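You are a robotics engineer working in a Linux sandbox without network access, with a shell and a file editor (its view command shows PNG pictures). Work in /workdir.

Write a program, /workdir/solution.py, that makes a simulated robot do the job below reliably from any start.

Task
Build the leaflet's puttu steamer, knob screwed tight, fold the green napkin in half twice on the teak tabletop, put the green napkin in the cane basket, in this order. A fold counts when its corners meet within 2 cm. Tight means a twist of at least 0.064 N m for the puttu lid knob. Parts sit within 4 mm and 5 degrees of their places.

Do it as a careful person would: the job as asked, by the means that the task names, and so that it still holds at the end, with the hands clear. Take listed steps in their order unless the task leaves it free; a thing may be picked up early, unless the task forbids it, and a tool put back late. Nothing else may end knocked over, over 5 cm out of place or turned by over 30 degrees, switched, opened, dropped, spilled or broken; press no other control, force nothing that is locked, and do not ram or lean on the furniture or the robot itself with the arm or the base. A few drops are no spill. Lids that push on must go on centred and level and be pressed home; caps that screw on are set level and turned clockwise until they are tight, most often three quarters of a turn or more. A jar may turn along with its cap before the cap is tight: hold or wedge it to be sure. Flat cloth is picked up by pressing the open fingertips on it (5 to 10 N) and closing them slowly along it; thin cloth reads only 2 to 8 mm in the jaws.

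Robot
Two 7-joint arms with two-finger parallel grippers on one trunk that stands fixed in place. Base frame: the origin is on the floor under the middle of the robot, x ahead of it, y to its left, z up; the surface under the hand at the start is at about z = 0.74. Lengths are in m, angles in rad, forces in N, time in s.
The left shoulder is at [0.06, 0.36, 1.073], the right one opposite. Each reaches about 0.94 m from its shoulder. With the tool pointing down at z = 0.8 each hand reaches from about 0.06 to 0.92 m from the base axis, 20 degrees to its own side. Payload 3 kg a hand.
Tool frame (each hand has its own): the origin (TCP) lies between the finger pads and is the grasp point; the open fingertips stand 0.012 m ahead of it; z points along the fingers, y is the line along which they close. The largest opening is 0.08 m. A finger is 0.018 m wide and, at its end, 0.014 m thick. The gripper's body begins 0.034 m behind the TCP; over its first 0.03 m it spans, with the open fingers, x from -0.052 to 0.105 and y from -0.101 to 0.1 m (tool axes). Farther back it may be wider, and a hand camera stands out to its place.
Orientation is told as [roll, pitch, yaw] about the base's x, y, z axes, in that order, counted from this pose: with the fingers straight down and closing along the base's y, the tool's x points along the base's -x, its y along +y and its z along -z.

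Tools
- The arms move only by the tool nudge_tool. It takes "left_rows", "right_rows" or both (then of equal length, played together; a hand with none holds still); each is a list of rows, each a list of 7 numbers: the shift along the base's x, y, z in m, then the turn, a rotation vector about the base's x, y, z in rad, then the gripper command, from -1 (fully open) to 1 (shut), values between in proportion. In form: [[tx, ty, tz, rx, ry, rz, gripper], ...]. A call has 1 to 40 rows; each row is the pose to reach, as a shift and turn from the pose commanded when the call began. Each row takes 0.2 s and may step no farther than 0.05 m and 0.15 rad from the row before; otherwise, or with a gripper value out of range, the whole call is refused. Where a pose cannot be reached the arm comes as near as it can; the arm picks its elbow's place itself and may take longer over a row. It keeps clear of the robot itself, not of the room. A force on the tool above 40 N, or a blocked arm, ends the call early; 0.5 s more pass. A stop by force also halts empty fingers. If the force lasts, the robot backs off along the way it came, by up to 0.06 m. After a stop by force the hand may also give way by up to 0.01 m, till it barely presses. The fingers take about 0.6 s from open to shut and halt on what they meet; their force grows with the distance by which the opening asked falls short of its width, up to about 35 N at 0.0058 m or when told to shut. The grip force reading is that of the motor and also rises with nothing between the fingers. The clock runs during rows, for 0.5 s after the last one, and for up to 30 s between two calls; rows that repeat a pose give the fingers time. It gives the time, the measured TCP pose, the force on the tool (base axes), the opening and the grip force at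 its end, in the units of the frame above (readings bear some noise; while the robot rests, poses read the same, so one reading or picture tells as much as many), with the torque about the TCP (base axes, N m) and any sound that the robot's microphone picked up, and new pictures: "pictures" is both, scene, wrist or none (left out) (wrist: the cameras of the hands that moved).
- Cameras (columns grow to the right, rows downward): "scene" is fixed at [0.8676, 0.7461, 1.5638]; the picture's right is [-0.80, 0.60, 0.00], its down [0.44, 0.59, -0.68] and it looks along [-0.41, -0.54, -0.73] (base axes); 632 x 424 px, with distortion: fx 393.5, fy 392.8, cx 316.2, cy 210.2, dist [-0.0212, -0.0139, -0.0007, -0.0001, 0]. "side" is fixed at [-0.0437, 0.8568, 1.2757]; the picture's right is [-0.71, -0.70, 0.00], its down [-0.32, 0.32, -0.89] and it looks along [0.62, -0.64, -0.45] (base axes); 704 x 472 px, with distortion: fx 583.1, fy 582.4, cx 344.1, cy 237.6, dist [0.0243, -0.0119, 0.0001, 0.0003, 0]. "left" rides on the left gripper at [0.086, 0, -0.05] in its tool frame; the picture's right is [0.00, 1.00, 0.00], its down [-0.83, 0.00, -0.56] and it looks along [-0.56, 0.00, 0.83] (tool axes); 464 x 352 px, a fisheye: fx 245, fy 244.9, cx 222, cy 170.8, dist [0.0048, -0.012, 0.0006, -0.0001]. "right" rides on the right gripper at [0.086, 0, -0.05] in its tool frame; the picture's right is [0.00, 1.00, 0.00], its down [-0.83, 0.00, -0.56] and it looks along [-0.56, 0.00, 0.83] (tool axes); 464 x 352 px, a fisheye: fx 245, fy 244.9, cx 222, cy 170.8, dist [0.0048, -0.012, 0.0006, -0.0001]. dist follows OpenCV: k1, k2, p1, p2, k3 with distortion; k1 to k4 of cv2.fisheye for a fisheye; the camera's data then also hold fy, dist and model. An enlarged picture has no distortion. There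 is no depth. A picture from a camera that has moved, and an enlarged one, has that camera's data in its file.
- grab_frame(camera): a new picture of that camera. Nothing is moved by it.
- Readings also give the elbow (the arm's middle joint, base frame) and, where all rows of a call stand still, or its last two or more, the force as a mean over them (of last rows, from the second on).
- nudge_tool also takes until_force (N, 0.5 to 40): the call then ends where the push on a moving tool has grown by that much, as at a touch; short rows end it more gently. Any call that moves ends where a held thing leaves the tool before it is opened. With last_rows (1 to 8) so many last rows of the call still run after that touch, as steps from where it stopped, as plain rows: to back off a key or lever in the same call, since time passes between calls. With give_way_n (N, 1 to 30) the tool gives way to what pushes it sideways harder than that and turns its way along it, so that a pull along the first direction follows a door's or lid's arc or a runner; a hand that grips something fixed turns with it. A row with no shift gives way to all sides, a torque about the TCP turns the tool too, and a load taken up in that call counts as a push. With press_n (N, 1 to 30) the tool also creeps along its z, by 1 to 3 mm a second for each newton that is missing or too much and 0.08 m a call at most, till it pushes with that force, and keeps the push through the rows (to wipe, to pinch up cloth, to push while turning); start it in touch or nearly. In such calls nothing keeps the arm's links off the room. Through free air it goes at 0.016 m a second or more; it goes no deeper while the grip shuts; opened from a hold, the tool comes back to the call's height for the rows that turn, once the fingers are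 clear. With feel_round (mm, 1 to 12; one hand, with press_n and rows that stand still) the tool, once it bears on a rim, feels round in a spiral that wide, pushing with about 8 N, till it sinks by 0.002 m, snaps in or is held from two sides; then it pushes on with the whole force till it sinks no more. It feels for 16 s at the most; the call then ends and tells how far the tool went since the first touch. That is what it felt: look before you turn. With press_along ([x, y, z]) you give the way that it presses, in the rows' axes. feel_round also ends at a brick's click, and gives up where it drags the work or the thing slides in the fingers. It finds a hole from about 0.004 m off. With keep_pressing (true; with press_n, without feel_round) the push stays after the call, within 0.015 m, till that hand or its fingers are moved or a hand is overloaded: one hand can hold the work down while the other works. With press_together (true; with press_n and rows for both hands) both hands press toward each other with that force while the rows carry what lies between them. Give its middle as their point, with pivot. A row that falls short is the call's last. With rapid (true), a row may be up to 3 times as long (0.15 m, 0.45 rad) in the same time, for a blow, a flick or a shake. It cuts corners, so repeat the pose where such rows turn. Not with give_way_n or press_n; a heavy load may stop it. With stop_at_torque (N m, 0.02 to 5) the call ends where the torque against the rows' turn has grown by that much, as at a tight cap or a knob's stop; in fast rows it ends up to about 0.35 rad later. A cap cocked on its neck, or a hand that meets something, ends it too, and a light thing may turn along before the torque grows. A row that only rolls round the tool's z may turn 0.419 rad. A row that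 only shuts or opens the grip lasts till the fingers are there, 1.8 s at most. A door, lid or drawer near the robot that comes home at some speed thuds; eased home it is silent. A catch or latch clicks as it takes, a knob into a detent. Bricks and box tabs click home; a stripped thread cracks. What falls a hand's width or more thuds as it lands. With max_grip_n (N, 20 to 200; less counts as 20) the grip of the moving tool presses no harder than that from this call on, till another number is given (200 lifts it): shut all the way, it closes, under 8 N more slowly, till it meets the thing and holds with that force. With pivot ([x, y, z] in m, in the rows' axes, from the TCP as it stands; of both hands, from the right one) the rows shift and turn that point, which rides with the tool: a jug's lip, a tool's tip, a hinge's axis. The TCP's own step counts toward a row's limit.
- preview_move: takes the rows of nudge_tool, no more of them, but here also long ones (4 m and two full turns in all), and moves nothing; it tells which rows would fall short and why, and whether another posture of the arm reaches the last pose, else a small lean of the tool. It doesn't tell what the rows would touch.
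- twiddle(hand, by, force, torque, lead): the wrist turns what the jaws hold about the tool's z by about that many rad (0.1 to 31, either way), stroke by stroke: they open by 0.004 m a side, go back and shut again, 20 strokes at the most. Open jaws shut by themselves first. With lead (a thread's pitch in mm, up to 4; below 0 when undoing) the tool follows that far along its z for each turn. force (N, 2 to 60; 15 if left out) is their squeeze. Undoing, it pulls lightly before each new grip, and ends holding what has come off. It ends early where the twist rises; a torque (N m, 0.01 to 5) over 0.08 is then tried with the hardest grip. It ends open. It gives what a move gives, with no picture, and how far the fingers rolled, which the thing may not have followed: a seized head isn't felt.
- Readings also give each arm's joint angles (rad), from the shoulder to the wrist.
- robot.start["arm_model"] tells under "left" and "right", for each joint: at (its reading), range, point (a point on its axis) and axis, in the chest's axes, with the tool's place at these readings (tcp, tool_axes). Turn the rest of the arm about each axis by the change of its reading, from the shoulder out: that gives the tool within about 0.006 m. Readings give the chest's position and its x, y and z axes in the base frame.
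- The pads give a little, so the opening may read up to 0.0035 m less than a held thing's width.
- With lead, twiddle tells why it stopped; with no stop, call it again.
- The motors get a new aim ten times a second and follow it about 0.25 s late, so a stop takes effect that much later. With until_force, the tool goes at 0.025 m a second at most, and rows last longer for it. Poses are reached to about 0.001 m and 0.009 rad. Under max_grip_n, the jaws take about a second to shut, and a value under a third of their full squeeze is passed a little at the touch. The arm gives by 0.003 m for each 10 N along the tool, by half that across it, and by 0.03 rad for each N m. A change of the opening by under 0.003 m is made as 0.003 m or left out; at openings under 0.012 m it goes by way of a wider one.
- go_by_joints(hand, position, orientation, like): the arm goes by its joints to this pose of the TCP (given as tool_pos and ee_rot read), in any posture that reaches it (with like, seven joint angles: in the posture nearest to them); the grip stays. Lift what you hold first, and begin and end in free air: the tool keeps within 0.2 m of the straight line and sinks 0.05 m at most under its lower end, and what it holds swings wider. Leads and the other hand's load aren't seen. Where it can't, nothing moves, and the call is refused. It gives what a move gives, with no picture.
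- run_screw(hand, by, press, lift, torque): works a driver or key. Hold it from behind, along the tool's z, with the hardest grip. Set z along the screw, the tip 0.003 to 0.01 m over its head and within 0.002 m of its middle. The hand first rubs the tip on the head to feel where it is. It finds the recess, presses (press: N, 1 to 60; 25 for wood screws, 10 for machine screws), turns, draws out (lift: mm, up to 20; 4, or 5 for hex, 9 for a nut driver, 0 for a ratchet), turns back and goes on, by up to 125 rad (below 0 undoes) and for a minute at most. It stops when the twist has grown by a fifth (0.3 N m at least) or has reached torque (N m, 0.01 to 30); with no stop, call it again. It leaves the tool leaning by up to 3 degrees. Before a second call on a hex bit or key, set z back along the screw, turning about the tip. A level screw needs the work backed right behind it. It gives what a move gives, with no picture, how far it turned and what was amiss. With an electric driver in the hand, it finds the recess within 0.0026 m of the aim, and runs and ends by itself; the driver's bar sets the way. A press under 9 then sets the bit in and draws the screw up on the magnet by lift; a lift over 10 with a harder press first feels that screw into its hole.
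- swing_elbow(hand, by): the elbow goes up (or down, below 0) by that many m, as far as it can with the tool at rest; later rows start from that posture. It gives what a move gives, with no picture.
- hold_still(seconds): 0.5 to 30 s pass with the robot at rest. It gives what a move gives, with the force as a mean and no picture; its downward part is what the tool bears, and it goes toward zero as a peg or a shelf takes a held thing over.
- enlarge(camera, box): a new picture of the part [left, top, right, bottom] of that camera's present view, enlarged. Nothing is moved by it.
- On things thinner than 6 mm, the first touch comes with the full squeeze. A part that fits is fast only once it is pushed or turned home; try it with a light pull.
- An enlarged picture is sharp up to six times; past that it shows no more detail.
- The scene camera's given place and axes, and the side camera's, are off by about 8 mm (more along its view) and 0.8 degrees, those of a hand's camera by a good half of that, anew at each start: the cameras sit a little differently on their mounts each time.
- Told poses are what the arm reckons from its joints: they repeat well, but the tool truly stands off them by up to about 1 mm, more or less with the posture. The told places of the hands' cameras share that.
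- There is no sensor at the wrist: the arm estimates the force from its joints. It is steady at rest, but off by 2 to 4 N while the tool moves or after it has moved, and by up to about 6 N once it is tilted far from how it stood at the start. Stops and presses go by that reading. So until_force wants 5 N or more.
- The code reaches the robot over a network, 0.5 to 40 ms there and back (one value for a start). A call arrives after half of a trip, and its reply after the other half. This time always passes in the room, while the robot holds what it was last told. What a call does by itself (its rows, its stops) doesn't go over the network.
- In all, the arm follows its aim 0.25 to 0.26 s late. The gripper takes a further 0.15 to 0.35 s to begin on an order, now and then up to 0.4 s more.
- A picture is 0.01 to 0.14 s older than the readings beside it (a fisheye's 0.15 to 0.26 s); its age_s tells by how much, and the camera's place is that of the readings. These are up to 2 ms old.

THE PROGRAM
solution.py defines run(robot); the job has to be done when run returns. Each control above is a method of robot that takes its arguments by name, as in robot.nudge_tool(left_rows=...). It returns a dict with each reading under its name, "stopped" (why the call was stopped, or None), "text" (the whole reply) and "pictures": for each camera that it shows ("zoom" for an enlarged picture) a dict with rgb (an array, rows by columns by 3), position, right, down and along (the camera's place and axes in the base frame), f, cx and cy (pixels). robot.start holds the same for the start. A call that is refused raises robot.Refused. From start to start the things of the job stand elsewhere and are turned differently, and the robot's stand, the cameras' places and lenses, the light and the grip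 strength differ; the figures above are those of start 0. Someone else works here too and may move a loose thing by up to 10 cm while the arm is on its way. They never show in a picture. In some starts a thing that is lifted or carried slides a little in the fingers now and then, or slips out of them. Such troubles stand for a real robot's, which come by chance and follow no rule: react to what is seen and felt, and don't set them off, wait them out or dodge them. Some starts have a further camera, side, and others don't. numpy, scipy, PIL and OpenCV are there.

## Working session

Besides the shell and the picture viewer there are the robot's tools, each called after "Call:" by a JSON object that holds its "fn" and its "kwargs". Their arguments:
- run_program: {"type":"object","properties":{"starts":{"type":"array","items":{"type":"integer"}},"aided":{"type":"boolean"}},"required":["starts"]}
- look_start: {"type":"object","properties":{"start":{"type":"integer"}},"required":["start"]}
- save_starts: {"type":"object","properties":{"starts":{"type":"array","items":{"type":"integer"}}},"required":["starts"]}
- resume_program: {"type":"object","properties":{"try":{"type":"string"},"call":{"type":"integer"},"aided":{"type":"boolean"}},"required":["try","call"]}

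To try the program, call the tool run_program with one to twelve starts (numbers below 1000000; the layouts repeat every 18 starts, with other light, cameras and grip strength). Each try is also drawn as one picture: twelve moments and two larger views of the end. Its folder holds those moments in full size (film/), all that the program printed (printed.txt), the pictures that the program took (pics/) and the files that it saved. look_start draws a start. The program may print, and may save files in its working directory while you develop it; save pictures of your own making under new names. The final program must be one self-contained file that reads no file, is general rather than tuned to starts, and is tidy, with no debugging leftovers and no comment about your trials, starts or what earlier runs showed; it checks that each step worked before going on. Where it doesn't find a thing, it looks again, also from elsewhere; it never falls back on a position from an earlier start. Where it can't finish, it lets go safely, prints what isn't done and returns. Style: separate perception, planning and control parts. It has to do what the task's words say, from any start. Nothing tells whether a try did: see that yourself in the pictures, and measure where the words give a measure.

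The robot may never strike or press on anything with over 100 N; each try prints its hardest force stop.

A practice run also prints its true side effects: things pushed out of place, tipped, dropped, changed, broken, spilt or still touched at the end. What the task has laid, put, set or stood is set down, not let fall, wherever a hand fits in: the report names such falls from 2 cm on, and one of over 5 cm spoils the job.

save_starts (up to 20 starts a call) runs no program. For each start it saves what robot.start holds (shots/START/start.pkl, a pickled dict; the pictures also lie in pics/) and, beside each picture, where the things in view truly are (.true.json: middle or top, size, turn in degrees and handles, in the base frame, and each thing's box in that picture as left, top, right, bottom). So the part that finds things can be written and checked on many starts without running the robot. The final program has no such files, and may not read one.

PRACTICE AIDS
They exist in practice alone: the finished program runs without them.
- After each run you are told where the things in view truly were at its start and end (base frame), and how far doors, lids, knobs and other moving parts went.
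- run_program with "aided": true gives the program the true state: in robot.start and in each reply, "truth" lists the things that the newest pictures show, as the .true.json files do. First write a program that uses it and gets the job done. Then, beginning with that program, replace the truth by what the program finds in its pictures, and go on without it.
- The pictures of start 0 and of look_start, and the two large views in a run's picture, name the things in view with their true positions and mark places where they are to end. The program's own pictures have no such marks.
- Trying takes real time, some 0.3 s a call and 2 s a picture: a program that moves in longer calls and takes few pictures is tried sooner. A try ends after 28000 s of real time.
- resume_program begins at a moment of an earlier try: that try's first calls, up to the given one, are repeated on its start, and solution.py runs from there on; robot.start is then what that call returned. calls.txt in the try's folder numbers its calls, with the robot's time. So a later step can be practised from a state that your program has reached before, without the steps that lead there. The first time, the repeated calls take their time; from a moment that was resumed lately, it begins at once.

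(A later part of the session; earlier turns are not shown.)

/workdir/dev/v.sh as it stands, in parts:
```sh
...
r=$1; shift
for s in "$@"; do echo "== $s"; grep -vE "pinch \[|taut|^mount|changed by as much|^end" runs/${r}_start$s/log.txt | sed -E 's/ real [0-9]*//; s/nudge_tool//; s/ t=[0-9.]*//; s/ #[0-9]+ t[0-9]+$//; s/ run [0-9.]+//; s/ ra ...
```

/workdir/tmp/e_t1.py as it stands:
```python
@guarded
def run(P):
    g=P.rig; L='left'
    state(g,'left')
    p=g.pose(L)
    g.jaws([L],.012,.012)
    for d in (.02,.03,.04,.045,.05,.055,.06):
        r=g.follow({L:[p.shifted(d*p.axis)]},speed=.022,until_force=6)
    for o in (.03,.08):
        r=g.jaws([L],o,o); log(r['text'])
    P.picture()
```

View /workdir/tmp/a.png

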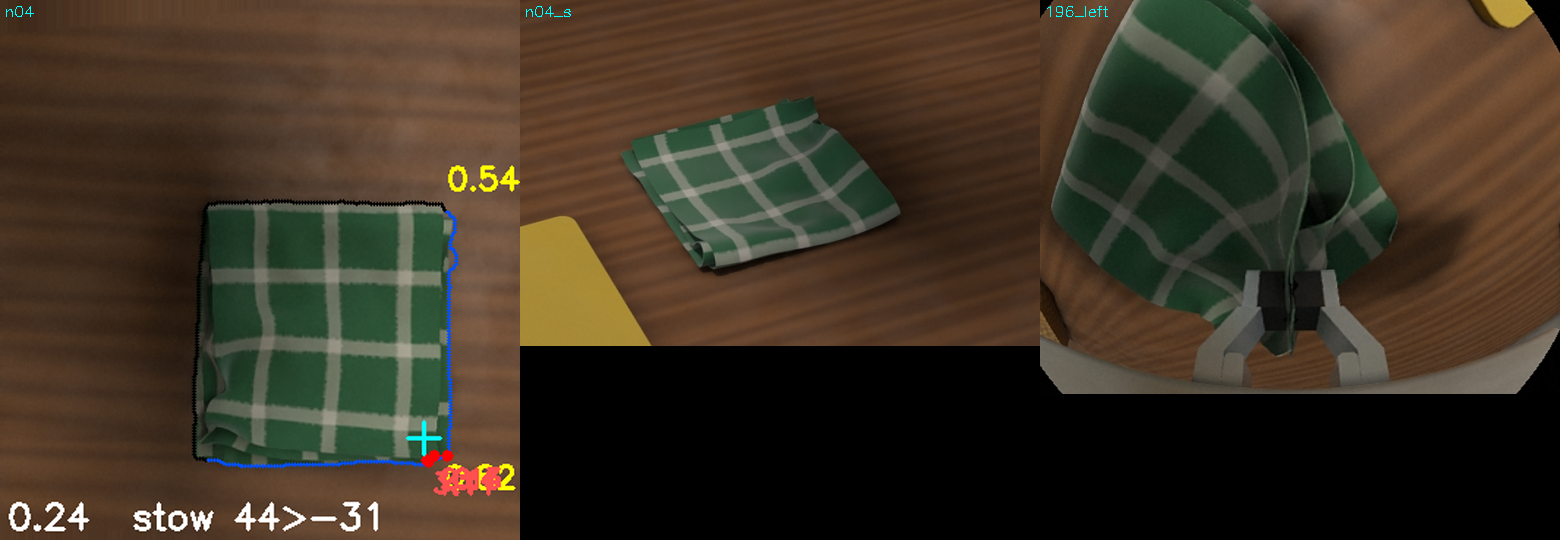

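```bash
cd /workdir && for d in runs/05[3-6]_start*; do if grep -q "PLAN stow" $d/log.txt; then echo "== $d"; grep -B1 -A6 "PLAN stow" $d/log.txt | grep -v "^--" | sed -E 's/ real [0-9]*//; s/ #[0-9]+ t[0-9]+//' | cut -c1-130 | head -14; fi; done; grep -n "def plan_stowing" -B12 -A22 tmp/src_056/48_folding.py | cut -c1-200
```

```text
== runs/053_start162
    before  x [0, -5, 6, 0] y [-11, -3, 4, 0] z [13, 12, 0, 0] w [80.0, 79.8] worst 21
 PLAN stow span 0.149 pick 168 end [ 0.1368 -0.3025] ang 173 sweep 5 run 0.21 {'left': -1, 'right': 1}
  pinch [0.0023, 0.009] z [-1.1, -1.1] #244
    hangs   x [7, 11, 15, 16] y [51, 43, 70, 71] z [-154, -169, -172, -176] w [2.3, 7.8] worst 30
    laid    x [5, 23, -8, 0] y [-7, -47, 0, 0] z [4, 1, 3, 0] w [2.3, 7.8] worst 56
    after   x [5, 27, -7, 0] y [-3, -44, 0, 0] z [3, 1, 3, 0] w [80.0, 80.0] worst 56
LOOK n07 share 0.25 folds 2 1 d [7, 8, 13, 46, 51, 56] rect [0.185 0.182]  #270 t 381.1
STOWED [7, 8, 13, 46, 51, 56]
== runs/053_start166
    before  x [-13, -12, -1, 0] y [30, 5, 29, 0] z [2, 4, 1, 0] w [80.0, 79.6] worst 33
 PLAN stow span 0.158 pick -4 end [ 0.2349 -0.2591] ang 2 sweep 5 run 0.21 {'left': 1, 'right': -1}
  pinch [0.0086, 0.0117] z [-0.2, -1.6] #232
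    hangs   x [7, 8, 30, 21] y [-43, -92, -51, -83] z [-150, -152, -172, -173] w [2.3, 11.7] worst 50
  #236 t=370.6 nudge_tool left hand out of reach, approached as far as the arm can: row 13 (row 13: the arm would meet the other a
    laid    x [-3, -3, 1, 0] y [24, -7, 37, 0] z [11, 2, 1, 0] w [2.3, 11.3] worst 44
    after   x [-4, -5, -1, 0] y [26, -6, 37, 0] z [10, 2, 0, 0] w [79.6, 79.6] worst 43
LOOK n07 share 0.27 folds 2 0 d [8, 15, 28, 33, 37, 43] rect [0.201 0.183]  #258 t 390.1
== runs/053_start177
    before  x [-6, -12, -15, 0] y [-13, -13, -20, 0] z [15, 5, 0, 0] w [80.0, 80.0] worst 25
 PLAN stow span 0.000 pick -179 end [ 0.1517 -0.1891] ang -148 sweep 32 run 0.21 {'left': -1}
  pinch [0.0035] z [-0.0] #237
    hangs   x [-61, -52, -50, -15] y [-20, -50, -80, -80] z [-142, -155, -155, -156] w [2.0, 80.0] worst 77
    laid    x [1, 4, 4, 0] y [85, -6, -22, 0] z [3, 5, 5, 0] w [2.0, 80.0] worst 107
    after   x [24, 4, 4, 0] y [-13, -6, -22, 0] z [11, 5, 6, 0] w [80.0, 80.0] worst 29
LOOK n07 share 0.25 folds 2 1 d [9, 15, 21, 22, 23, 29] rect [0.188 0.186]  #258 t 370.5
STOWED [9, 15, 21, 22, 23, 29]
== runs/053_start179
    before  x [9, 0, 5, 0] y [-8, -2, -2, 0] z [13, 10, -1, 0] w [79.6, 79.6] worst 18
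 PLAN stow span 0.000 pick -2 end [ 0.2319 -0.2163] ang 2 sweep 4 run 0.21 {'left': 1}
  pinch [0.0025] z [-0.7] #308
    hangs   x [-19, 8, 70, 45] y [60, 54, 19, 73] z [-160, -174, -168, -171] w [2.5, 79.6] worst 98
    laid    x [-17, -23, 51, 0] y [-33, -35, -61, 0] z [14, 5, 1, 0] w [2.5, 79.6] worst 79
    after   x [-14, -21, 56, 0] y [-35, -37, -61, 0] z [13, 6, 0, 0] w [80.0, 79.6] worst 83
LOOK n10 share 0.24 folds 2 0 d [10, 40, 43, 76, 81, 83] rect [0.206 0.186]  #325 t 483.4
PRINT Fold 2 is not neat and has to be made again.
== runs/056_start180
LOOK n06 0.24 f2 1 [185, 177] d [8, 17, 20, 31, 44, 45] z [16, 27, 0, 0]
 PLAN stow span 0.141 -24>-7 [255, -317] run 0.21 rake 0.00 (0.15, 0.15) lr
  pinch [0.002, 0.0073] z [-0.6, 1.2] #170
  covered 0.34
  covered 0.49
PRINT a layer stayed on the table
LOOK n07 0.25 f2 1 [190, 186] d [7, 27, 31, 38, 44, 45] z [14, 7, 0, 0]
 PLAN stow span 0.140 -22>-7 [255, -317] run 0.21 rake 0.00 (0.15, 0.15) lr
  pinch [0.0021, 0.0022] z [0.2, 0.5] #195
  covered 0.36
  covered 0.24
PRINT a layer stayed on the table
LOOK n08 0.25 f2 1 [196, 184] d [12, 22, 31, 45, 52, 53] z [7, 4, 0, 0]
 PLAN stow span 0.146 -26>-7 [256, -317] run 0.21 rake 0.00 (0.15, 0.15) lr
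== runs/056_start183
LOOK n09 0.23 f2 1 [183, 170] d [8, 18, 24, 164, 175, 183] z [11, 0, 0, 8]
 PLAN stow span 0.000 137>142 [175, -231] run 0.28 rake 0.00  r
  pinch [0.0026] z [0.1] #229
  covered 0.00
LOOK n10 0.26 f2 0 [235, 191] d [2, 25, 27, 168, 180, 181] z [21, 6, 5, 9]
PRINT Fold 2 is not neat and has to be made again.
PRINT Fold 1 is not neat and has to be made again.
 PLAN thru span 0.172 -170>180 [188, 69] run 0.43 rake 0.00  lr
== runs/056_start184
LOOK n09 0.25 f2 1 [187, 186] d [7, 11, 16, 19, 21, 21] z [0, 18, 8, 0]
 PLAN stow span 0.144 167>-167 [123, -295] run 0.21 rake 0.00 (0.3, 0.2) lr
  #229 t=413.6 nudge_tool left hand out of reach, approached as far as the arm can: row 1 (row 1: the arm would meet the other arm
  pinch [0.045, 0.045] z [52.2, 40.9] #229
PRINT a hand did not get to its place (out of reach)
LOOK n10 0.26 f2 1 [190, 188] d [7, 11, 16, 19, 21, 21] z [0, 18, 8, 0]
 PLAN stow span 0.147 169>-167 [123, -294] run 0.21 rake 0.00 (0.3, 0.2) lr
  #248 t=442.3 nudge_tool stopped in row 7 (left hand): the force on the tool passed its limit at 40 N (the readings are from afte
  pinch [0.0021, 0.0021] z [0.4, 1.1] #249
  covered 0.28
  covered 0.66
PRINT a layer stayed on the table
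LOOK n11 0.25 f2 1 [189, 189] d [11, 14, 18, 18, 23, 29] z [0, 27, 16, 7]
 PLAN stow span 0.143 171>103 [176, -211] run 0.21 rake 0.00 (0.15, 0.0) lr
== runs/056_start186
LOOK n14 0.26 f2 1 [194, 191] d [14, 23, 24, 191, 207, 208] z [7, 29, 0, 14]
 PLAN stow span 0.000 -154>-132 [139, -364] run 0.28 rake 0.00  r
  pinch [0.0019] z [-0.2] #388
  covered 0.65
PRINT a layer stayed on the table
LOOK n15 0.26 f2 1 [194, 187] d [20, 21, 23, 184, 193, 197] z [10, 28, 2, 23]
 PLAN stow span 0.000 -155>-131 [139, -364] run 0.28 rake 0.00  r
  pinch [0.0024] z [-0.3] #409
  covered 0.06
LOOK n16 0.27 f2 0 [316, 186] d [13, 23, 26, 318, 318, 326] z [16, 28, 12, 33]
PRINT Fold 2 is not neat and has to be made again.
PRINT Fold 1 is not neat and has to be made again.
 PLAN thru span 0.241 135>165 [148, 98] run 0.43 rake 0.00  lr
== runs/056_start189
LOOK n11 0.24 f2 1 [185, 185] d [9, 12, 15, 16, 22, 24] z [0, 18, 6, 0]
 PLAN stow span 0.000 -128>-133 [133, -304] run 0.28 rake 0.00  r
  pinch [0.004] z [0.9] #256
  covered 0.65
PRINT a layer stayed on the table
LOOK n12 0.24 f2 1 [184, 182] d [7, 8, 17, 18, 19, 22] z [0, 13, 14, 0]
 PLAN stow span 0.000 -126>-133 [133, -304] run 0.28 rake 0.00  r
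  pinch [0.0025] z [0.7] #276
  covered 0.56
PRINT a layer stayed on the table
LOOK n13 0.24 f2 1 [185, 180] d [3, 8, 17, 18, 20, 21] z [0, 17, 14, 0]
 PLAN stow span 0.000 -125>-133 [133, -304] run 0.28 rake 0.00  r
  pinch [0.0025] z [0.7] #297
  covered 0.46
== runs/056_start194
LOOK n07 0.25 f2 1 [185, 184] d [3, 16, 17, 19, 27, 27] z [0, 3, 16, 0]
 PLAN stow span 0.000 45>136 [187, -94] run 0.28 rake 0.00  l
  pinch [0.0027] z [1.2] #192
  covered 0.00
LOOK n08 0.23 f2 0 [193, 180] d [5, 6, 7, 8, 9, 11] z [14, 16, 18, 10]
PRINT Fold 2 is not neat and has to be made again.
PRINT Fold 1 is not neat and has to be made again.
 PLAN thru span 0.154 -178>165 [133, 279] run 0.43 rake 0.00  lr
113-    ranked = []
114-    for option, ease in zip(options, turnover_eases(space, options)):
115-        tried = sum(option.hang.apart(hang) < 0.06 for hang in shunned)
116-        if ease > 0:
117-            ranked.append((3 * min(ease, 0.8) - 2 * sum(option.hang.splays) - option.hang.rake - 8 * option.lay.run - 0.7 * tried + 0.2 * option.hang.edge.R[0, 0], option))
118-    for _, option in sorted(ranked, key=lambda entry: -entry[0]):
119-        hoist, descent = option.hoist, option.descent(option.hang.span)
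120-        if space.path_ease({hand: hoist[hand] + descent[hand] for hand in HANDS}, 0.0) > 0:
121-            return option
122-    return None
123-
124-
125:def plan_stowing(space, napkin, folds):
126-    """The carry that takes the folded napkin into the basket by the edge with its four corners, or else by those alone."""
127-    joined, loose = sorted(napkin.corners_round(folds[1])[2:], key=lambda corner: -corner @ folds[0].R[:, 0])
128-    hangs = [edge_hang(loose, joined, napkin.middle, leans) for leans in LEANS]
129-    hangs = [hangs[i] for i in np.argsort([0.6 * sum(hang.splays) for hang in hangs] - best_pick_eases(space, hangs).clip(None, 0.8))] * TWO_HANDED[0]
130-    corner = frame(at_height(loose, TABLE), heading(loose - napkin.middle))
131-    hangs.append(Hang(along(corner, -0.018), 0.0, 0.22, 0.2, opening=0.055, dip=LOOP_DIP, pinned=True))
132-
133-    def lays(hang):
134-        first, ends = (0.0, (0.052, 0.06)) if hang.span else (np.pi / 4, (0.075, 0.085))
135-        return [Lay(space.room.basket @ frame(np.zeros(3), first + quarter * np.pi / 2 + skew) @ frame(vec(end, side, 0), 0), hang.length + 0.06,
136-                    -2 * abs(skew) - 10 * abs(side) + 10 * end)
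137-                for quarter in range(4) for skew in (-0.2, -0.1, 0, 0.1, 0.2) for side in (-0.01, 0, 0.01) for end in ends]
138-
139-    return first_feasible(space, hangs, lays)
140-
141-
142-TWO_HANDED = [True]
143-
144-
```

```bash
cd /workdir && for d in runs/05[3-6]_start*; do if grep -q "PLAN turn" $d/log.txt; then echo "== $d"; grep -A6 "PLAN turn" $d/log.txt | grep -E "PLAN turn|pinch|PRINT|LOOK|passed" | sed -E 's/ real [0-9]*//; s/ #[0-9]+ t[0-9]+//; s/nudge_tool stopped.*/40N/; s/ run [0-9.]+//' | cut -c1-90 | head -8 | tr '\n' '|' | cut -c1-420; echo; fi; done
```

```text
== runs/053_start162
 PLAN turnover span 0.145 splay 0.0 drag 0.00 pick -14 open side right -1.0 inset 0.02 #13|  pinch [0.0055, 0.002] z [-2.0, -1.5] #149|PRINT a layer stayed on the table| PLAN turnover span 0.148 splay 0.0 drag 0.00 pick 165 open side right 1.0 inset 0.02 #174|  #188 t=291.9 40N|  pinch [0.0032, 0.0038] z [-1.6, -1.1] #189|

== runs/053_start163
 PLAN turnover span 0.132 splay 0.2 drag 0.12 pick -178 open side left -1.0 inset 0.034 #1|  #186 t=309.0 40N|  pinch [0.003, 0.0023] z [-1.0, -1.6] #187|

== runs/053_start164
 PLAN turnover span 0.142 splay 0.0 drag 0.12 pick -156 open side left -1.0 inset 0.02 #13|  pinch [0.0067, 0.0053] z [-1.9, -2.1] #158|PRINT a layer stayed on the table|

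== runs/053_start166
 PLAN turnover span 0.141 splay 0.0 drag 0.00 pick -15 open side right -1.0 inset 0.034 #1|  pinch [0.002, 0.0086] z [-0.5, -1.6] #176|

== runs/053_start177
 PLAN turnover span 0.148 splay 0.2 drag 0.00 pick -0 open side left 1.0 inset 0.02 #129|  pinch [0.011, 0.0022] z [-0.9, -2.1] #148|PRINT a layer stayed on the table| PLAN turnover span 0.148 splay 0.0 drag 0.04 pick 179 open side left -1.0 inset 0.02 #172|  #187 t=293.2 40N|  pinch [0.0045, 0.0027] z [-1.0, -0.8] #188|

== runs/053_start179
 PLAN turnover span 0.131 splay 0.1 drag 0.04 pick -162 open side left -1.0 inset 0.034 #2|  #214 t=361.3 40N|  #215 t=361.9 40N|  pinch [0.0075, 0.0042] z [-1.1, -1.5] #220| PLAN turnover span 0.132 splay 0.0 drag 0.04 pick 16 open side left 1.0 inset 0.034 #245|  pinch [0.003, 0.0023] z [-1.1, -1.3] #261|

== runs/056_start180
 PLAN turn span 0.143 165>166 [389, 28] rake 0.00 (0.15, 0.0) lr|  #140 t=275.6 40N|  pinch [0.0029, 0.0029] z [0.1, 0.0] #141|LOOK n06 0.24 f2 1 [185, 177] d [8, 17, 20, 31, 44, 45] z [16, 27, 0, 0]|

== runs/056_start181
 PLAN turn span 0.139 177>-180 [320, 229] rake 0.25 (0.15, 0.0) lr|  pinch [0.0024, 0.0021] z [0.1, -0.6] #195|PRINT a layer stayed on the table|LOOK n10 0.48 f1 1 [355, 183] d [3, 20, 343, 344, 352, 353] z [7, 0, 5, 7]| PLAN turn span 0.137 175>180 [314, 228] rake 0.25 (0.15, 0.0) lr|  #214 t=426.8 40N|  pinch [0.0032, 0.0024] z [0.5, -0.1] #215|PRINT a layer stayed on the table|

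== runs/056_start183
 PLAN turn span 0.126 -173>-173 [411, 87] rake 0.25 (0.15, 0.0) lr|  pinch [0.0024, 0.0066] z [-0.4, -0.4] #182|PRINT a layer stayed on the table|LOOK n08 0.44 f1 1 [350, 170] d [7, 11, 339, 341, 343, 346] z [4, 8, 0, 0]| PLAN turn span 0.127 7>7 [152, 51] rake 0.00 (0.0, 0.15) lr|  pinch [0.0112, 0.0026] z [-0.4, -0.3] #205|LOOK n09 0.23 f2 1 [183, 170] d [8, 18, 24, 164, 175, 183] z [11, 0, 0, 8]|

== runs/056_start184
 PLAN turn span 0.144 167>167 [399, 41] rake 0.00 (0.15, 0.0) lr|  #184 t=349.6 40N|  pinch [0.0093, 0.0018] z [0.3, 1.8] #187|PRINT a layer stayed on the table|LOOK n08 0.47 f1 1 [357, 187] d [17, 26, 328, 334, 340, 347] z [3, 0, 12, 9]| PLAN turn span 0.134 -11>-17 [115, 91] rake 0.00 (0.0, 0.15) lr|  pinch [0.0042, 0.0024] z [-0.3, -0.3] #208|LOOK n09 0.25 f2 1 [187, 186] d [7, 11, 16, 19, 21, 21] z [0, 18, 8, 0]|

== runs/056_start186
 PLAN turn span 0.148 -20>-21 [194, 64] rake 0.00 (0.0, 0.15) lr|  pinch [0.0034, 0.0058] z [-0.2, -0.9] #365|LOOK n14 0.26 f2 1 [194, 191] d [14, 23, 24, 191, 207, 208] z [7, 29, 0, 14]|

== runs/056_start189
 PLAN turn span 0.129 179>-179 [363, 121] rake 0.25 (0.15, 0.0) lr|  #211 t=423.7 40N|  pinch [0.0019, 0.0021] z [0.9, 0.4] #212|PRINT a layer stayed on the table|LOOK n10 0.46 f1 1 [355, 183] d [12, 15, 321, 331, 336, 346] z [0, 0, 0, 0]| PLAN turn span 0.127 2>-1 [78, 113] rake 0.00 (0.0, 0.15) lr|  pinch [0.0019, 0.004] z [1.0, -0.3] #232|LOOK n11 0.24 f2 1 [185, 185] d [9, 12, 15, 16, 22, 24] z [0, 18, 6, 0]|

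== runs/056_start193
 PLAN turn span 0.137 167>166 [382, 22] rake 0.00 (0.15, 0.0) lr|  #302 t=618.7 40N|  pinch [0.0018, 0.0026] z [0.8, -0.4] #303|PRINT a layer stayed on the table|LOOK n14 0.47 f1 1 [354, 183] d [35, 50, 278, 301, 325, 348] z [0, 14, 18, 0]|

== runs/056_start194
 PLAN turn span 0.128 -179>179 [327, 213] rake 0.25 (0.15, 0.0) lr|  #144 t=294.0 40N|  pinch [0.0104, 0.002] z [-0.2, 0.0] #147|PRINT a layer stayed on the table|LOOK n06 0.46 f1 1 [355, 179] d [3, 12, 348, 348, 348, 348] z [1, 12, 0, 0]| PLAN turn span 0.125 -179>180 [326, 214] rake 0.25 (0.15, 0.0) lr|  #166 t=319.0 40N|  pinch [0.0041, 0.0109] z [0.2, -0.6] #169|
```

```bash
cd /workdir && ls -d runs/04[7-9]* runs/05[0-5]* | tr '\n' ' '; echo; for d in runs/054* ; do echo == $d; cut -c1-170 $d/log.txt | grep -v "^    " | head -30; done; grep -n -i "drag\|stow" tmp/e_k4.py tmp/e_t1.py tmp/src_055/48_folding.py | cut -c1-220 | head -20
```

```text
runs/047_start145 runs/048_start145 runs/049_start145 runs/050_start145 runs/051_start145 runs/052_start145 runs/053_start162 runs/053_start163 runs/053_start164 runs/053_start166 runs/053_start167 runs/053_start169 runs/053_start172 runs/053_start173 runs/053_start175 runs/053_start176 runs/053_start177 runs/053_start179 runs/054_start145 runs/055_start145 
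== runs/054_start145
start x [352, 353, 2, -2] y [4, -4, 3, -3] z [6, 3, 4, 1] worst 355 | at [160, -94, 444] w 80.0 #2
shut x [334, 341, 6, 1] y [-26, -34, 4, -2] z [41, 21, 2, 1] worst 342 | at [317, -65, 13] w 4.5 #10
up x [298, 295, 6, 1] y [-15, -34, 4, -2] z [89, 85, 2, 1] worst 310 | at [270, -64, 80] w 3.5 #12
late x [90, 88, 5, 1] y [-16, -41, 4, -2] z [83, 82, 2, 1] worst 125 | at [64, -66, 74] w 3.5 #16
placed x [52, 59, 5, 1] y [-11, -38, 4, -2] z [30, 30, 2, 1] worst 74 | at [35, -65, 20] w 3.7 #19
swept x [-4, 0, 5, 0] y [-5, -11, 4, -2] z [1, 6, 1, 1] worst 17 | at [-25, -65, 19] w 39.8 #22
off x [-4, -1, 5, 0] y [-6, -11, 4, -2] z [1, 6, 1, 1] worst 17 | at [-26, -64, 69] w 39.8 #24
rect [0.1868 0.171 ] #30
way [([545, 144, 760], -43), ([563, 127, 790], -43), ([485, 46, 794], -134), ([396, -45, 798], -134), ([409, -101, 800], -32), ([511, -165, 800], -32), ([570, -202, 785],
shut x [-5, 0, 5, 0] y [-4, -9, 6, 0] z [1, 6, 1, 1] worst 17 | at [148, -128, 15] w 6.0 #38
rim x [-24, -24, 9, 0] y [-18, -26, 0, 0] z [1, 6, 1, 1] worst 42 | at [23, -182, 69] w 2.7 #40
in x [-9, -5, 7, 0] y [-35, -43, 4, 0] z [6, 10, 7, 6] worst 49 | at [146, -153, 28] w 2.7 #43
off x [-9, -5, 7, 0] y [-35, -43, 4, 0] z [6, 10, 7, 6] worst 49 | at [125, -188, 157] w 79.5 #48
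end t 242.5 real 271grep: tmp/src_055/48_folding.py: No such file or directory
```

```bash
cd /workdir && cut -c1-170 runs/055_start145/log.txt; awk '/^def run\(P\)|^L=|^def lowfold/{f=1} f' runs/054_start145/solution.py | tail -32 | cut -c1-330; for r in 048 049 050 051 052; do echo == $r; cut -c1-150 runs/${r}_start145/log.txt | head -14; done
```

```text
start x [352, 353, 2, -2] y [4, -4, 3, -3] z [6, 3, 4, 1] worst 355 | at [160, -94, 444] w 80.0 #2
    ease {1: np.float64(0.4014986216505846), -1: np.float64(1.0)}
    press 2 [7.2] [13.2]
    tilt 0.033
shut x [355, 352, 4, -1] y [-21, -26, 4, -2] z [4, 3, 2, 1] worst 357 | at [317, -91, 13] w 3.0 #10
up x [308, 290, 4, -1] y [-63, -83, 4, -2] z [38, 6, 2, 1] worst 318 | at [245, -90, 55] w 2.0 #14
late x [174, 155, 4, -1] y [-77, -90, 4, -2] z [42, 14, 2, 1] worst 195 | at [110, -89, 58] w 2.0 #17
placed x [90, 87, 3, -1] y [-80, -89, 4, -2] z [13, 10, 4, 1] worst 126 | at [35, -91, 23] w 2.0 #20
swept x [40, 76, 2, -3] y [-66, -90, 5, -1] z [48, 7, 3, 1] worst 121 | at [-27, -90, 19] w 40.3 #23
off x [45, 76, 2, -3] y [-71, -90, 5, -1] z [43, 7, 3, 1] worst 121 | at [-27, -90, 69] w 40.3 #25
rect [0.1879 0.1706] #30
    left 0 1 -2.81 -1.36
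    left 0 -1 -2.81 -1.36
    left 1 1 -0.72 0.21
    left 1 -1 -0.72 0.21
    left 2 1 1.0 1.78
    left 2 -1 -1.0 1.78
    left 3 1 -1.0 -2.93
    left 3 -1 1.0 -2.93
    right 0 1 1.0 -1.36
    right 0 -1 1.0 -1.36
    right 1 1 -1.0 0.21
    right 1 -1 1.0 0.21
    right 2 1 -1.0 1.78
    right 2 -1 1.0 1.78
    right 3 1 1.0 -2.93
    right 3 -1 -1.0 -2.93
    press 1 [5.4] [13.6]
    tilt 0.030
shut x [31, 50, 6, 0] y [-44, -61, 6, 0] z [36, 7, 2, 1] worst 80 | at [4, 5, 14] w 2.0 #37
hang x [-10, -10, 5, 0] y [151, 150, 8, 0] z [5, 4, 269, 267] worst 303 | at [4, 5, 280] w 2.0 #39
in x [228, 228, 4, 0] y [-11, -12, 8, 0] z [7, 5, 16, 15] worst 229 | at [3, 5, 28] w 2.0 #42
open x [236, 236, -1, 0] y [-15, -16, 13, 0] z [6, 5, 14, 21] worst 239 | at [-4, 11, 28] w 36.0 #44
off x [234, 234, -1, 0] y [-14, -15, 13, 0] z [6, 5, 15, 22] worst 237 | at [-27, -22, 157] w 79.8 #47
end t 244.0 real 255
L=.036; INSET=.065
@guarded
def run(P):
    restore(P,145); g=P.rig; R=P.room; F=Folder(P); c=snap(g); h='left'
    order=[3,0,1,2]; order=list(np.argsort(-c[:,0])); far=c[order[:2]].mean(0); near=c[order[2:]].mean(0); u=unit(level(far-near))
    A=frame(at_height(far,TABLE),heading(u))@frame(vec(0,-INSET,0),0); B=frame(at_height(near,TABLE),heading(u))@frame(vec(0,-INSET,0),0)
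    E0=frame(at_height(near,TABLE),heading(u))
    def st(tag,E=None,pic=None):
        c=snap(g); E=E or Pose(at_height(c[order[3]],TABLE),E0.R); q=(E.inverse()@c)[order]
        log(tag,'x',mm(q[:,0]),'y',mm(q[:,1]),'z',mm(q[:,2]),'worst',spread(c)[-1],'| at',mm(E.inverse()@g.pose(h).p),'w %.1f'%(1000*g.width(h)),'#%d'%g.ncall)
        if pic: zoom_at(g,pic,c.mean(0)+[.05,-.06,.02],.2)
    st('start',E0); way=gfold(along(A,-L),along(B,L-.002)); s=best_side(P,h,[A]+way)
    edge_pinch(F,h,A,s,L,.045,.04,.015); st('shut',E0)
    g.follow({h:[tool_at(E,s) for E in way[:3]]},speed=.08,go_on=True); st('up',E0,'s1')
    g.follow({h:[tool_at(E,s) for E in way[3:7]]},speed=.1,go_on=True); st('late',E0,'s2')
    g.follow({h:[tool_at(E,s) for E in way[7:]]},speed=.06,rest=1,go_on=True); st('placed',E0)
    F.work_jaws([h],(.014,.022,.031,.04,.04),-u); g.follow({h:[g.pose(h).shifted(-u*.04)]},speed=.04); st('swept',E0)
    g.follow({h:[g.pose(h).raised(.05)]},speed=.1); st('off',E0)
    R.napkin=E0@np.array([(0,0,0),(.18,0,0),(.18,-.18,0),(0,-.18,0)]); g.opening[h]=.08; N=F.look(); cv2.imwrite('n1.png',draw_nap(N,F.view,TRUTH)); zoom_at(g,'s3',N.middle,.14); log('rect',bounding_rectangle(N.outline)[1],'#%d'%g.ncall)
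    K=N.corners_round(frame(np.zeros(3),heading(u)))[0]; K=at_height(K,TABLE); out=unit(level(K-N.middle)); h='right'
    diag=heading(R.basket.R[:,0]); diag=heading(out)+wrap(4*(diag+np.pi/4-heading(out)))/4; mid=frame(at_height(R.basket.p,TABLE),diag)
    E=frame(K,heading(out)); Lc=.045
    way=[along(E,-Lc+.005,.02),along(E,-Lc+.03,.05)]; via=along(mid,-.17,.06); turn_to=frame(via.p,heading(via.p-way[-1].p))
    way+=[frame(way[-1].blend(via,.4).p,heading(turn_to.R[:,0])),frame(way[-1].blend(via,.85).p,heading(turn_to.R[:,0])),along(mid,-.12,.06),along(mid,0,.06),along(mid,.07,.045),along(mid,.1,.014)]
    s=best_side(P,h,[E]+way); log('way',[(mm(w.p),round(np.degrees(heading(w.R[:,0])))) for w in way])
    edge_pinch(F,h,E,s,Lc,.05,.04,.015); st('shut')
    g.follow({h:[tool_at(E,s) for E in way[:5]]},speed=.1,go_on=True); st('rim',pic='s4')
    g.follow({h:[tool_at(E,s) for E in way[5:]]},speed=.1,rest=1,go_on=True); st('in',pic='s5')
    F.lift_off([h]); st('off'); R.napkin=R.basket@BASKET.corners*[1,1,1]; N=F.see(R.napkin); cv2.imwrite('n2.png',draw_nap(N,F.view,TRUTH)); zoom_at(g,'s6',N.middle,.16)
== 048
(-0.012, 0.034, 0.03, 8, 1)
n over x [0, 5] y [-3, 3] z [1, 4] | z 16.9 w 46.0 F [ 0.9  0.7 -0.3] T -0.01
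n down x [0, 5] y [-3, 3] z [1, 3] | z 13.0 w 46.0 F [-0.1  0.3  8.1] T 0.03
  #9 t=190.8 nudge_tool stopped in row 3 (left hand): the force on the tool passed its limit at 40 N (the readings are from after the stop); the comma
n 22 x [-5, 5] y [-3, -4] z [0, 18] | z 14.1 w 20.0 F [ 1.5 -0.4  2. ] T 0.02
n shut x [4, 21] y [-2, -1] z [0, 4] | z 13.7 w 2.0 F [-0.8  0.8 10.6] T 0.24
n up x [-3, 21] y [-3, 0] z [1, 42] | z 52.0 w 2.0 F [ 1.4  0.4 -0.6] T 0.06
f over x [0, 1] y [4, -4] z [3, 6] | z 16.7 w 46.0 F [ 2.3 -0.6 -1.1] T -0.08
f down x [-1, 0] y [4, -4] z [3, 7] | z 13.3 w 46.0 F [ 0.5 -0.1  7.2] T -0.11
f 22 x [12, 11] y [10, -3] z [14, 21] | z 13.4 w 20.0 F [3.6 0.1 6.2] T -0.07
f shut x [28, 28] y [9, -1] z [15, 27] | z 13.5 w 8.3 F [2.8 1.4 8.4] T -0.01
f up x [7, 35] y [3, -4] z [18, 58] | z 48.5 w 8.3 F [ 1.2  1.  -1.4] T -0.02
end t 203.8 real 78
== 049
(0.009, 0.045, 0, 8, 1)
n over x [-5, 0] y [-3, 3] z [1, 1] | z 16.9 w 35.5 F [0.9 0.6 0.1] T 0.01
  #7 t=189.7 nudge_tool stopped in row 5 (left hand): the force on the tool passed its limit at 40 N (the readings are from after the stop); the comma
n down x [-5, 1] y [-3, 3] z [1, 1] | z 14.9 w 35.5 F [ 2.5 -1.4  1.1] T 0.00
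n 19 x [11, 14] y [-4, 1] z [0, 3] | z 13.9 w 19.2 F [-0.3  0.2 13.5] T 0.09
n shut x [27, 29] y [2, 0] z [1, 1] | z 14.0 w 2.0 F [0.9 0.9 4.4] T 0.01
n up x [11, 26] y [3, -6] z [1, 33] | z 51.7 w 2.0 F [ 0.7 -1.3 -1.1] T -0.08
f over x [-1, -1] y [4, -5] z [2, 5] | z 16.0 w 36.0 F [ 1.   0.3 -0.3] T 0.07
f down x [-2, -2] y [4, -4] z [0, 5] | z 13.8 w 36.2 F [-0.4 -0.4  8.5] T -0.16
f 19 x [14, 14] y [5, -5] z [0, 2] | z 13.9 w 19.0 F [3.7 0.  8. ] T -0.14
f shut x [30, 27] y [5, -5] z [0, 2] | z 14.0 w 2.5 F [4.3 1.3 8.2] T -0.12
f up x [37, 29] y [0, -5] z [25, 31] | z 49.3 w 2.5 F [ 1.2  0.9 -0.2] T 0.21
end t 204.4 real 97
== 050
(0.009, 0.059, 0, 8, 0)
n over x [-6, 0] y [-3, 3] z [1, 1] | z 16.0 w 50.0 F [ 1.8  0.  -0.2] T 0.16
  #7 t=190.0 nudge_tool stopped in row 6 (left hand): the force on the tool passed its limit at 40 N (the readings are from after the stop); the comma
n down x [-5, 0] y [-3, 4] z [0, 1] | z 14.5 w 50.0 F [ 2.5 -0.9  0.3] T 0.06
n 23 x [10, 15] y [-3, 1] z [0, 4] | z 14.0 w 20.8 F [-0.2  0.4  8.8] T -0.19
n shut x [23, 22] y [0, 2] z [0, 2] | z 13.8 w 3.5 F [-0.6  1.3  6.9] T -0.17
n up x [29, 19] y [2, 1] z [27, 38] | z 51.3 w 3.5 F [ 2.1 -0.6 -1.6] T 0.05
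f over x [-1, 0] y [4, -4] z [3, 6] | z 17.1 w 50.5 F [ 0.3 -0.8  0.9] T 0.13
f down x [-2, -2] y [4, -4] z [1, 5] | z 14.0 w 50.3 F [1.8 0.  7.2] T -0.20
f 23 x [13, 14] y [4, -4] z [0, 2] | z 13.9 w 20.3 F [-0.5 -0.5  7.7] T -0.08
f shut x [16, 15] y [4, -5] z [0, 2] | z 14.2 w 9.2 F [ 1.9 -0.7  5.4] T 0.01
f up x [27, 15] y [5, 5] z [19, 26] | z 49.2 w 3.0 F [ 1.5  0.3 -0.9] T -0.19
end t 220.7 real 207
== 051
(0.009, 0.045, 0, 16, 1)
n over x [-5, 0] y [-3, 3] z [1, 1] | z 16.9 w 35.5 F [0.9 0.6 0.1] T 0.01
  #7 t=189.6 nudge_tool stopped in row 4 (left hand): the force on the tool passed its limit at 40 N (the readings are from after the stop); the comma
n down x [-5, 0] y [-3, 3] z [0, 1] | z 14.0 w 35.5 F [ 0.3 -1.2  6. ] T -0.03
  #9 t=191.3 nudge_tool stopped in row 3 (left hand): the force on the tool passed its limit at 40 N (the readings are from after the stop); the comma
n 19 x [8, 12] y [-5, 1] z [1, 2] | z 14.7 w 19.8 F [0.4 1.  1.6] T -0.05
  #12 t=191.9 nudge_tool stopped in row 1 (left hand): the force on the tool passed its limit at 40 N (the readings are from after the stop); the comm
n shut x [18, 16] y [2, 0] z [1, 1] | z 14.2 w 12.0 F [0.7 0.3 2.5] T 0.20
n up x [4, 28] y [2, 0] z [1, 28] | z 53.4 w 2.0 F [ 1.7  0.7 -0.3] T 0.04
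f over x [-7, 0] y [8, -8] z [3, 5] | z 16.2 w 36.0 F [1.5 0.1 1.1] T 0.03
f down x [-8, -2] y [8, -8] z [0, 3] | z 14.1 w 36.0 F [-2.2 -0.1 16.2] T -0.17
f 19 x [-6, 12] y [8, -8] z [2, 2] | z 13.8 w 18.7 F [ 4.  -0.5 14.9] T -0.14
f shut x [-2, 26] y [7, -9] z [3, 4] | z 13.9 w 2.0 F [ 6.   1.1 15.2] T -0.20
f up x [-6, 31] y [7, -8] z [2, 21] | z 44.5 w 2.0 F [ 1.8  0.6 -0.9] T 0.06
== 052
(-0.012, 0.034, 0.015, 16, 1)
n over x [0, 5] y [-3, 3] z [1, 4] | z 16.3 w 46.0 F [ 1.5  0.5 -0.2] T 0.07
  #7 t=189.8 nudge_tool stopped in row 6 (left hand): the force on the tool passed its limit at 40 N (the readings are from after the stop); the comma
n down x [0, 5] y [-2, 3] z [1, 1] | z 13.9 w 46.0 F [0.5 1.1 1.4] T -0.14
  #9 t=190.4 nudge_tool stopped in row 1 (left hand): the force on the tool passed its limit at 40 N (the readings are from after the stop); the comma
n 22 x [-4, 1] y [-3, 3] z [1, 1] | z 13.5 w 38.0 F [1.  0.5 2.7] T -0.19
n shut x [23, 22] y [-4, 1] z [0, 4] | z 13.5 w 3.5 F [-5.1  0.2 21. ] T -0.06
n up x [23, 22] y [-3, 2] z [36, 40] | z 49.5 w 3.5 F [ 1.3 -0.2 -0.7] T -0.05
f over x [0, 0] y [4, -4] z [3, 6] | z 16.4 w 45.5 F [0.7 0.7 0. ] T 0.03
f down x [0, 0] y [4, -4] z [3, 7] | z 13.2 w 46.2 F [-2.5  0.4 16.2] T -0.55
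f 22 x [9, 29] y [9, 16] z [13, 15] | z 13.5 w 22.0 F [ 4.5  1.5 13.4] T 0.09
f shut x [28, 31] y [11, 17] z [17, 25] | z 13.5 w 5.0 F [ 5.3  0.1 14.3] T -0.15
f up x [34, 35] y [8, 16] z [47, 57] | z 44.0 w 2.2 F [ 1.6  0.3 -0.4] T 0.04
end t 204.0 real 102
```

```bash
cd /workdir && grep -n "BASKET" src/*.py | cut -c1-220; grep -n "def floor" -A12 src/24_room.py; grep -n "def in_basket" -A4 src/24_room.py; grep -n "def obstacles" -A16 src/24_room.py
```

```text
src/20_shapes.py:141:BASKET = Slab("basket", vec(0.25, 0.25, 0.035))
src/20_shapes.py:142:BASKET_FLOOR = 0.005
src/24_room.py:20:        return np.zeros(points.shape[:-1], bool) if self.basket is None else BASKET.covers(self.basket.inverse() @ points, margin)
src/24_room.py:24:        return TABLE + BOARD.size[2] * self.on_board(points) + BASKET_FLOOR * self.in_basket(points)
src/24_room.py:45:            clouds.append(self.basket @ subdivided(BASKET.corners, 0.006)[0])
src/24_room.py:86:    return find_slab(BASKET, view, 0.09, 0.34)
src/66_cloth.py:44:        room.basket = find_basket(self.pilot.look(room.basket @ (BASKET.corners * (1.3, 1.3, 1)), 0.08, (0.52, 0.46, 0.58), (1.5, 1.35, 1.2, 1.05)))
22:    def floor(self, points):
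23-        """The height of what a thing would stand on."""
24-        return TABLE + BOARD.size[2] * self.on_board(points) + BASKET_FLOOR * self.in_basket(points)
25-
26-    def near_board_edge(self, point, distance):
27-        return bool(self.on_board(point, distance) and not self.on_board(point, -distance))
28-
29-    def rise(self, point):
30-        return point[2] - self.floor(point)
31-
32-    def to_walls(self, points):
33-        """The distance to the nearest of the walls and the shelf."""
34-        x, y, z = np.moveaxis(points, -1, 0)
19:    def in_basket(self, points, margin=0.0):
20-        return np.zeros(points.shape[:-1], bool) if self.basket is None else BASKET.covers(self.basket.inverse() @ points, margin)
21-
22-    def floor(self, points):
23-        """The height of what a thing would stand on."""
41:    def obstacles(self, without=()):
42-        """Points on everything that stands up from the table."""
43-        clouds = [pose @ part.surface for part, pose in self.parts.items() if part not in without] + [np.empty((0, 3))]
44-        if self.basket is not None:
45-            clouds.append(self.basket @ subdivided(BASKET.corners, 0.006)[0])
46-        if self.leaflet is not None:
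47-            clouds.append(self.leaflet_points())
48-        return np.concatenate(clouds)
49-
50-    def is_open_table(self, points, margin=0.0):
51-        """Whether the points lie over the table and before the leaflet."""
52-        inside = (points[..., 0] > self.front + margin) & (points[..., 1] > self.ends[0] + margin) & (points[..., 1] < self.ends[1] - margin)
53-        if self.leaflet is None:
54-            return inside
55-        local = self.leaflet.inverse() @ points
56-        return inside & ((local[..., 0] < -margin) | (np.abs(local[..., 1]) > LEAFLET_WIDTH / 2 + margin))
57-
```

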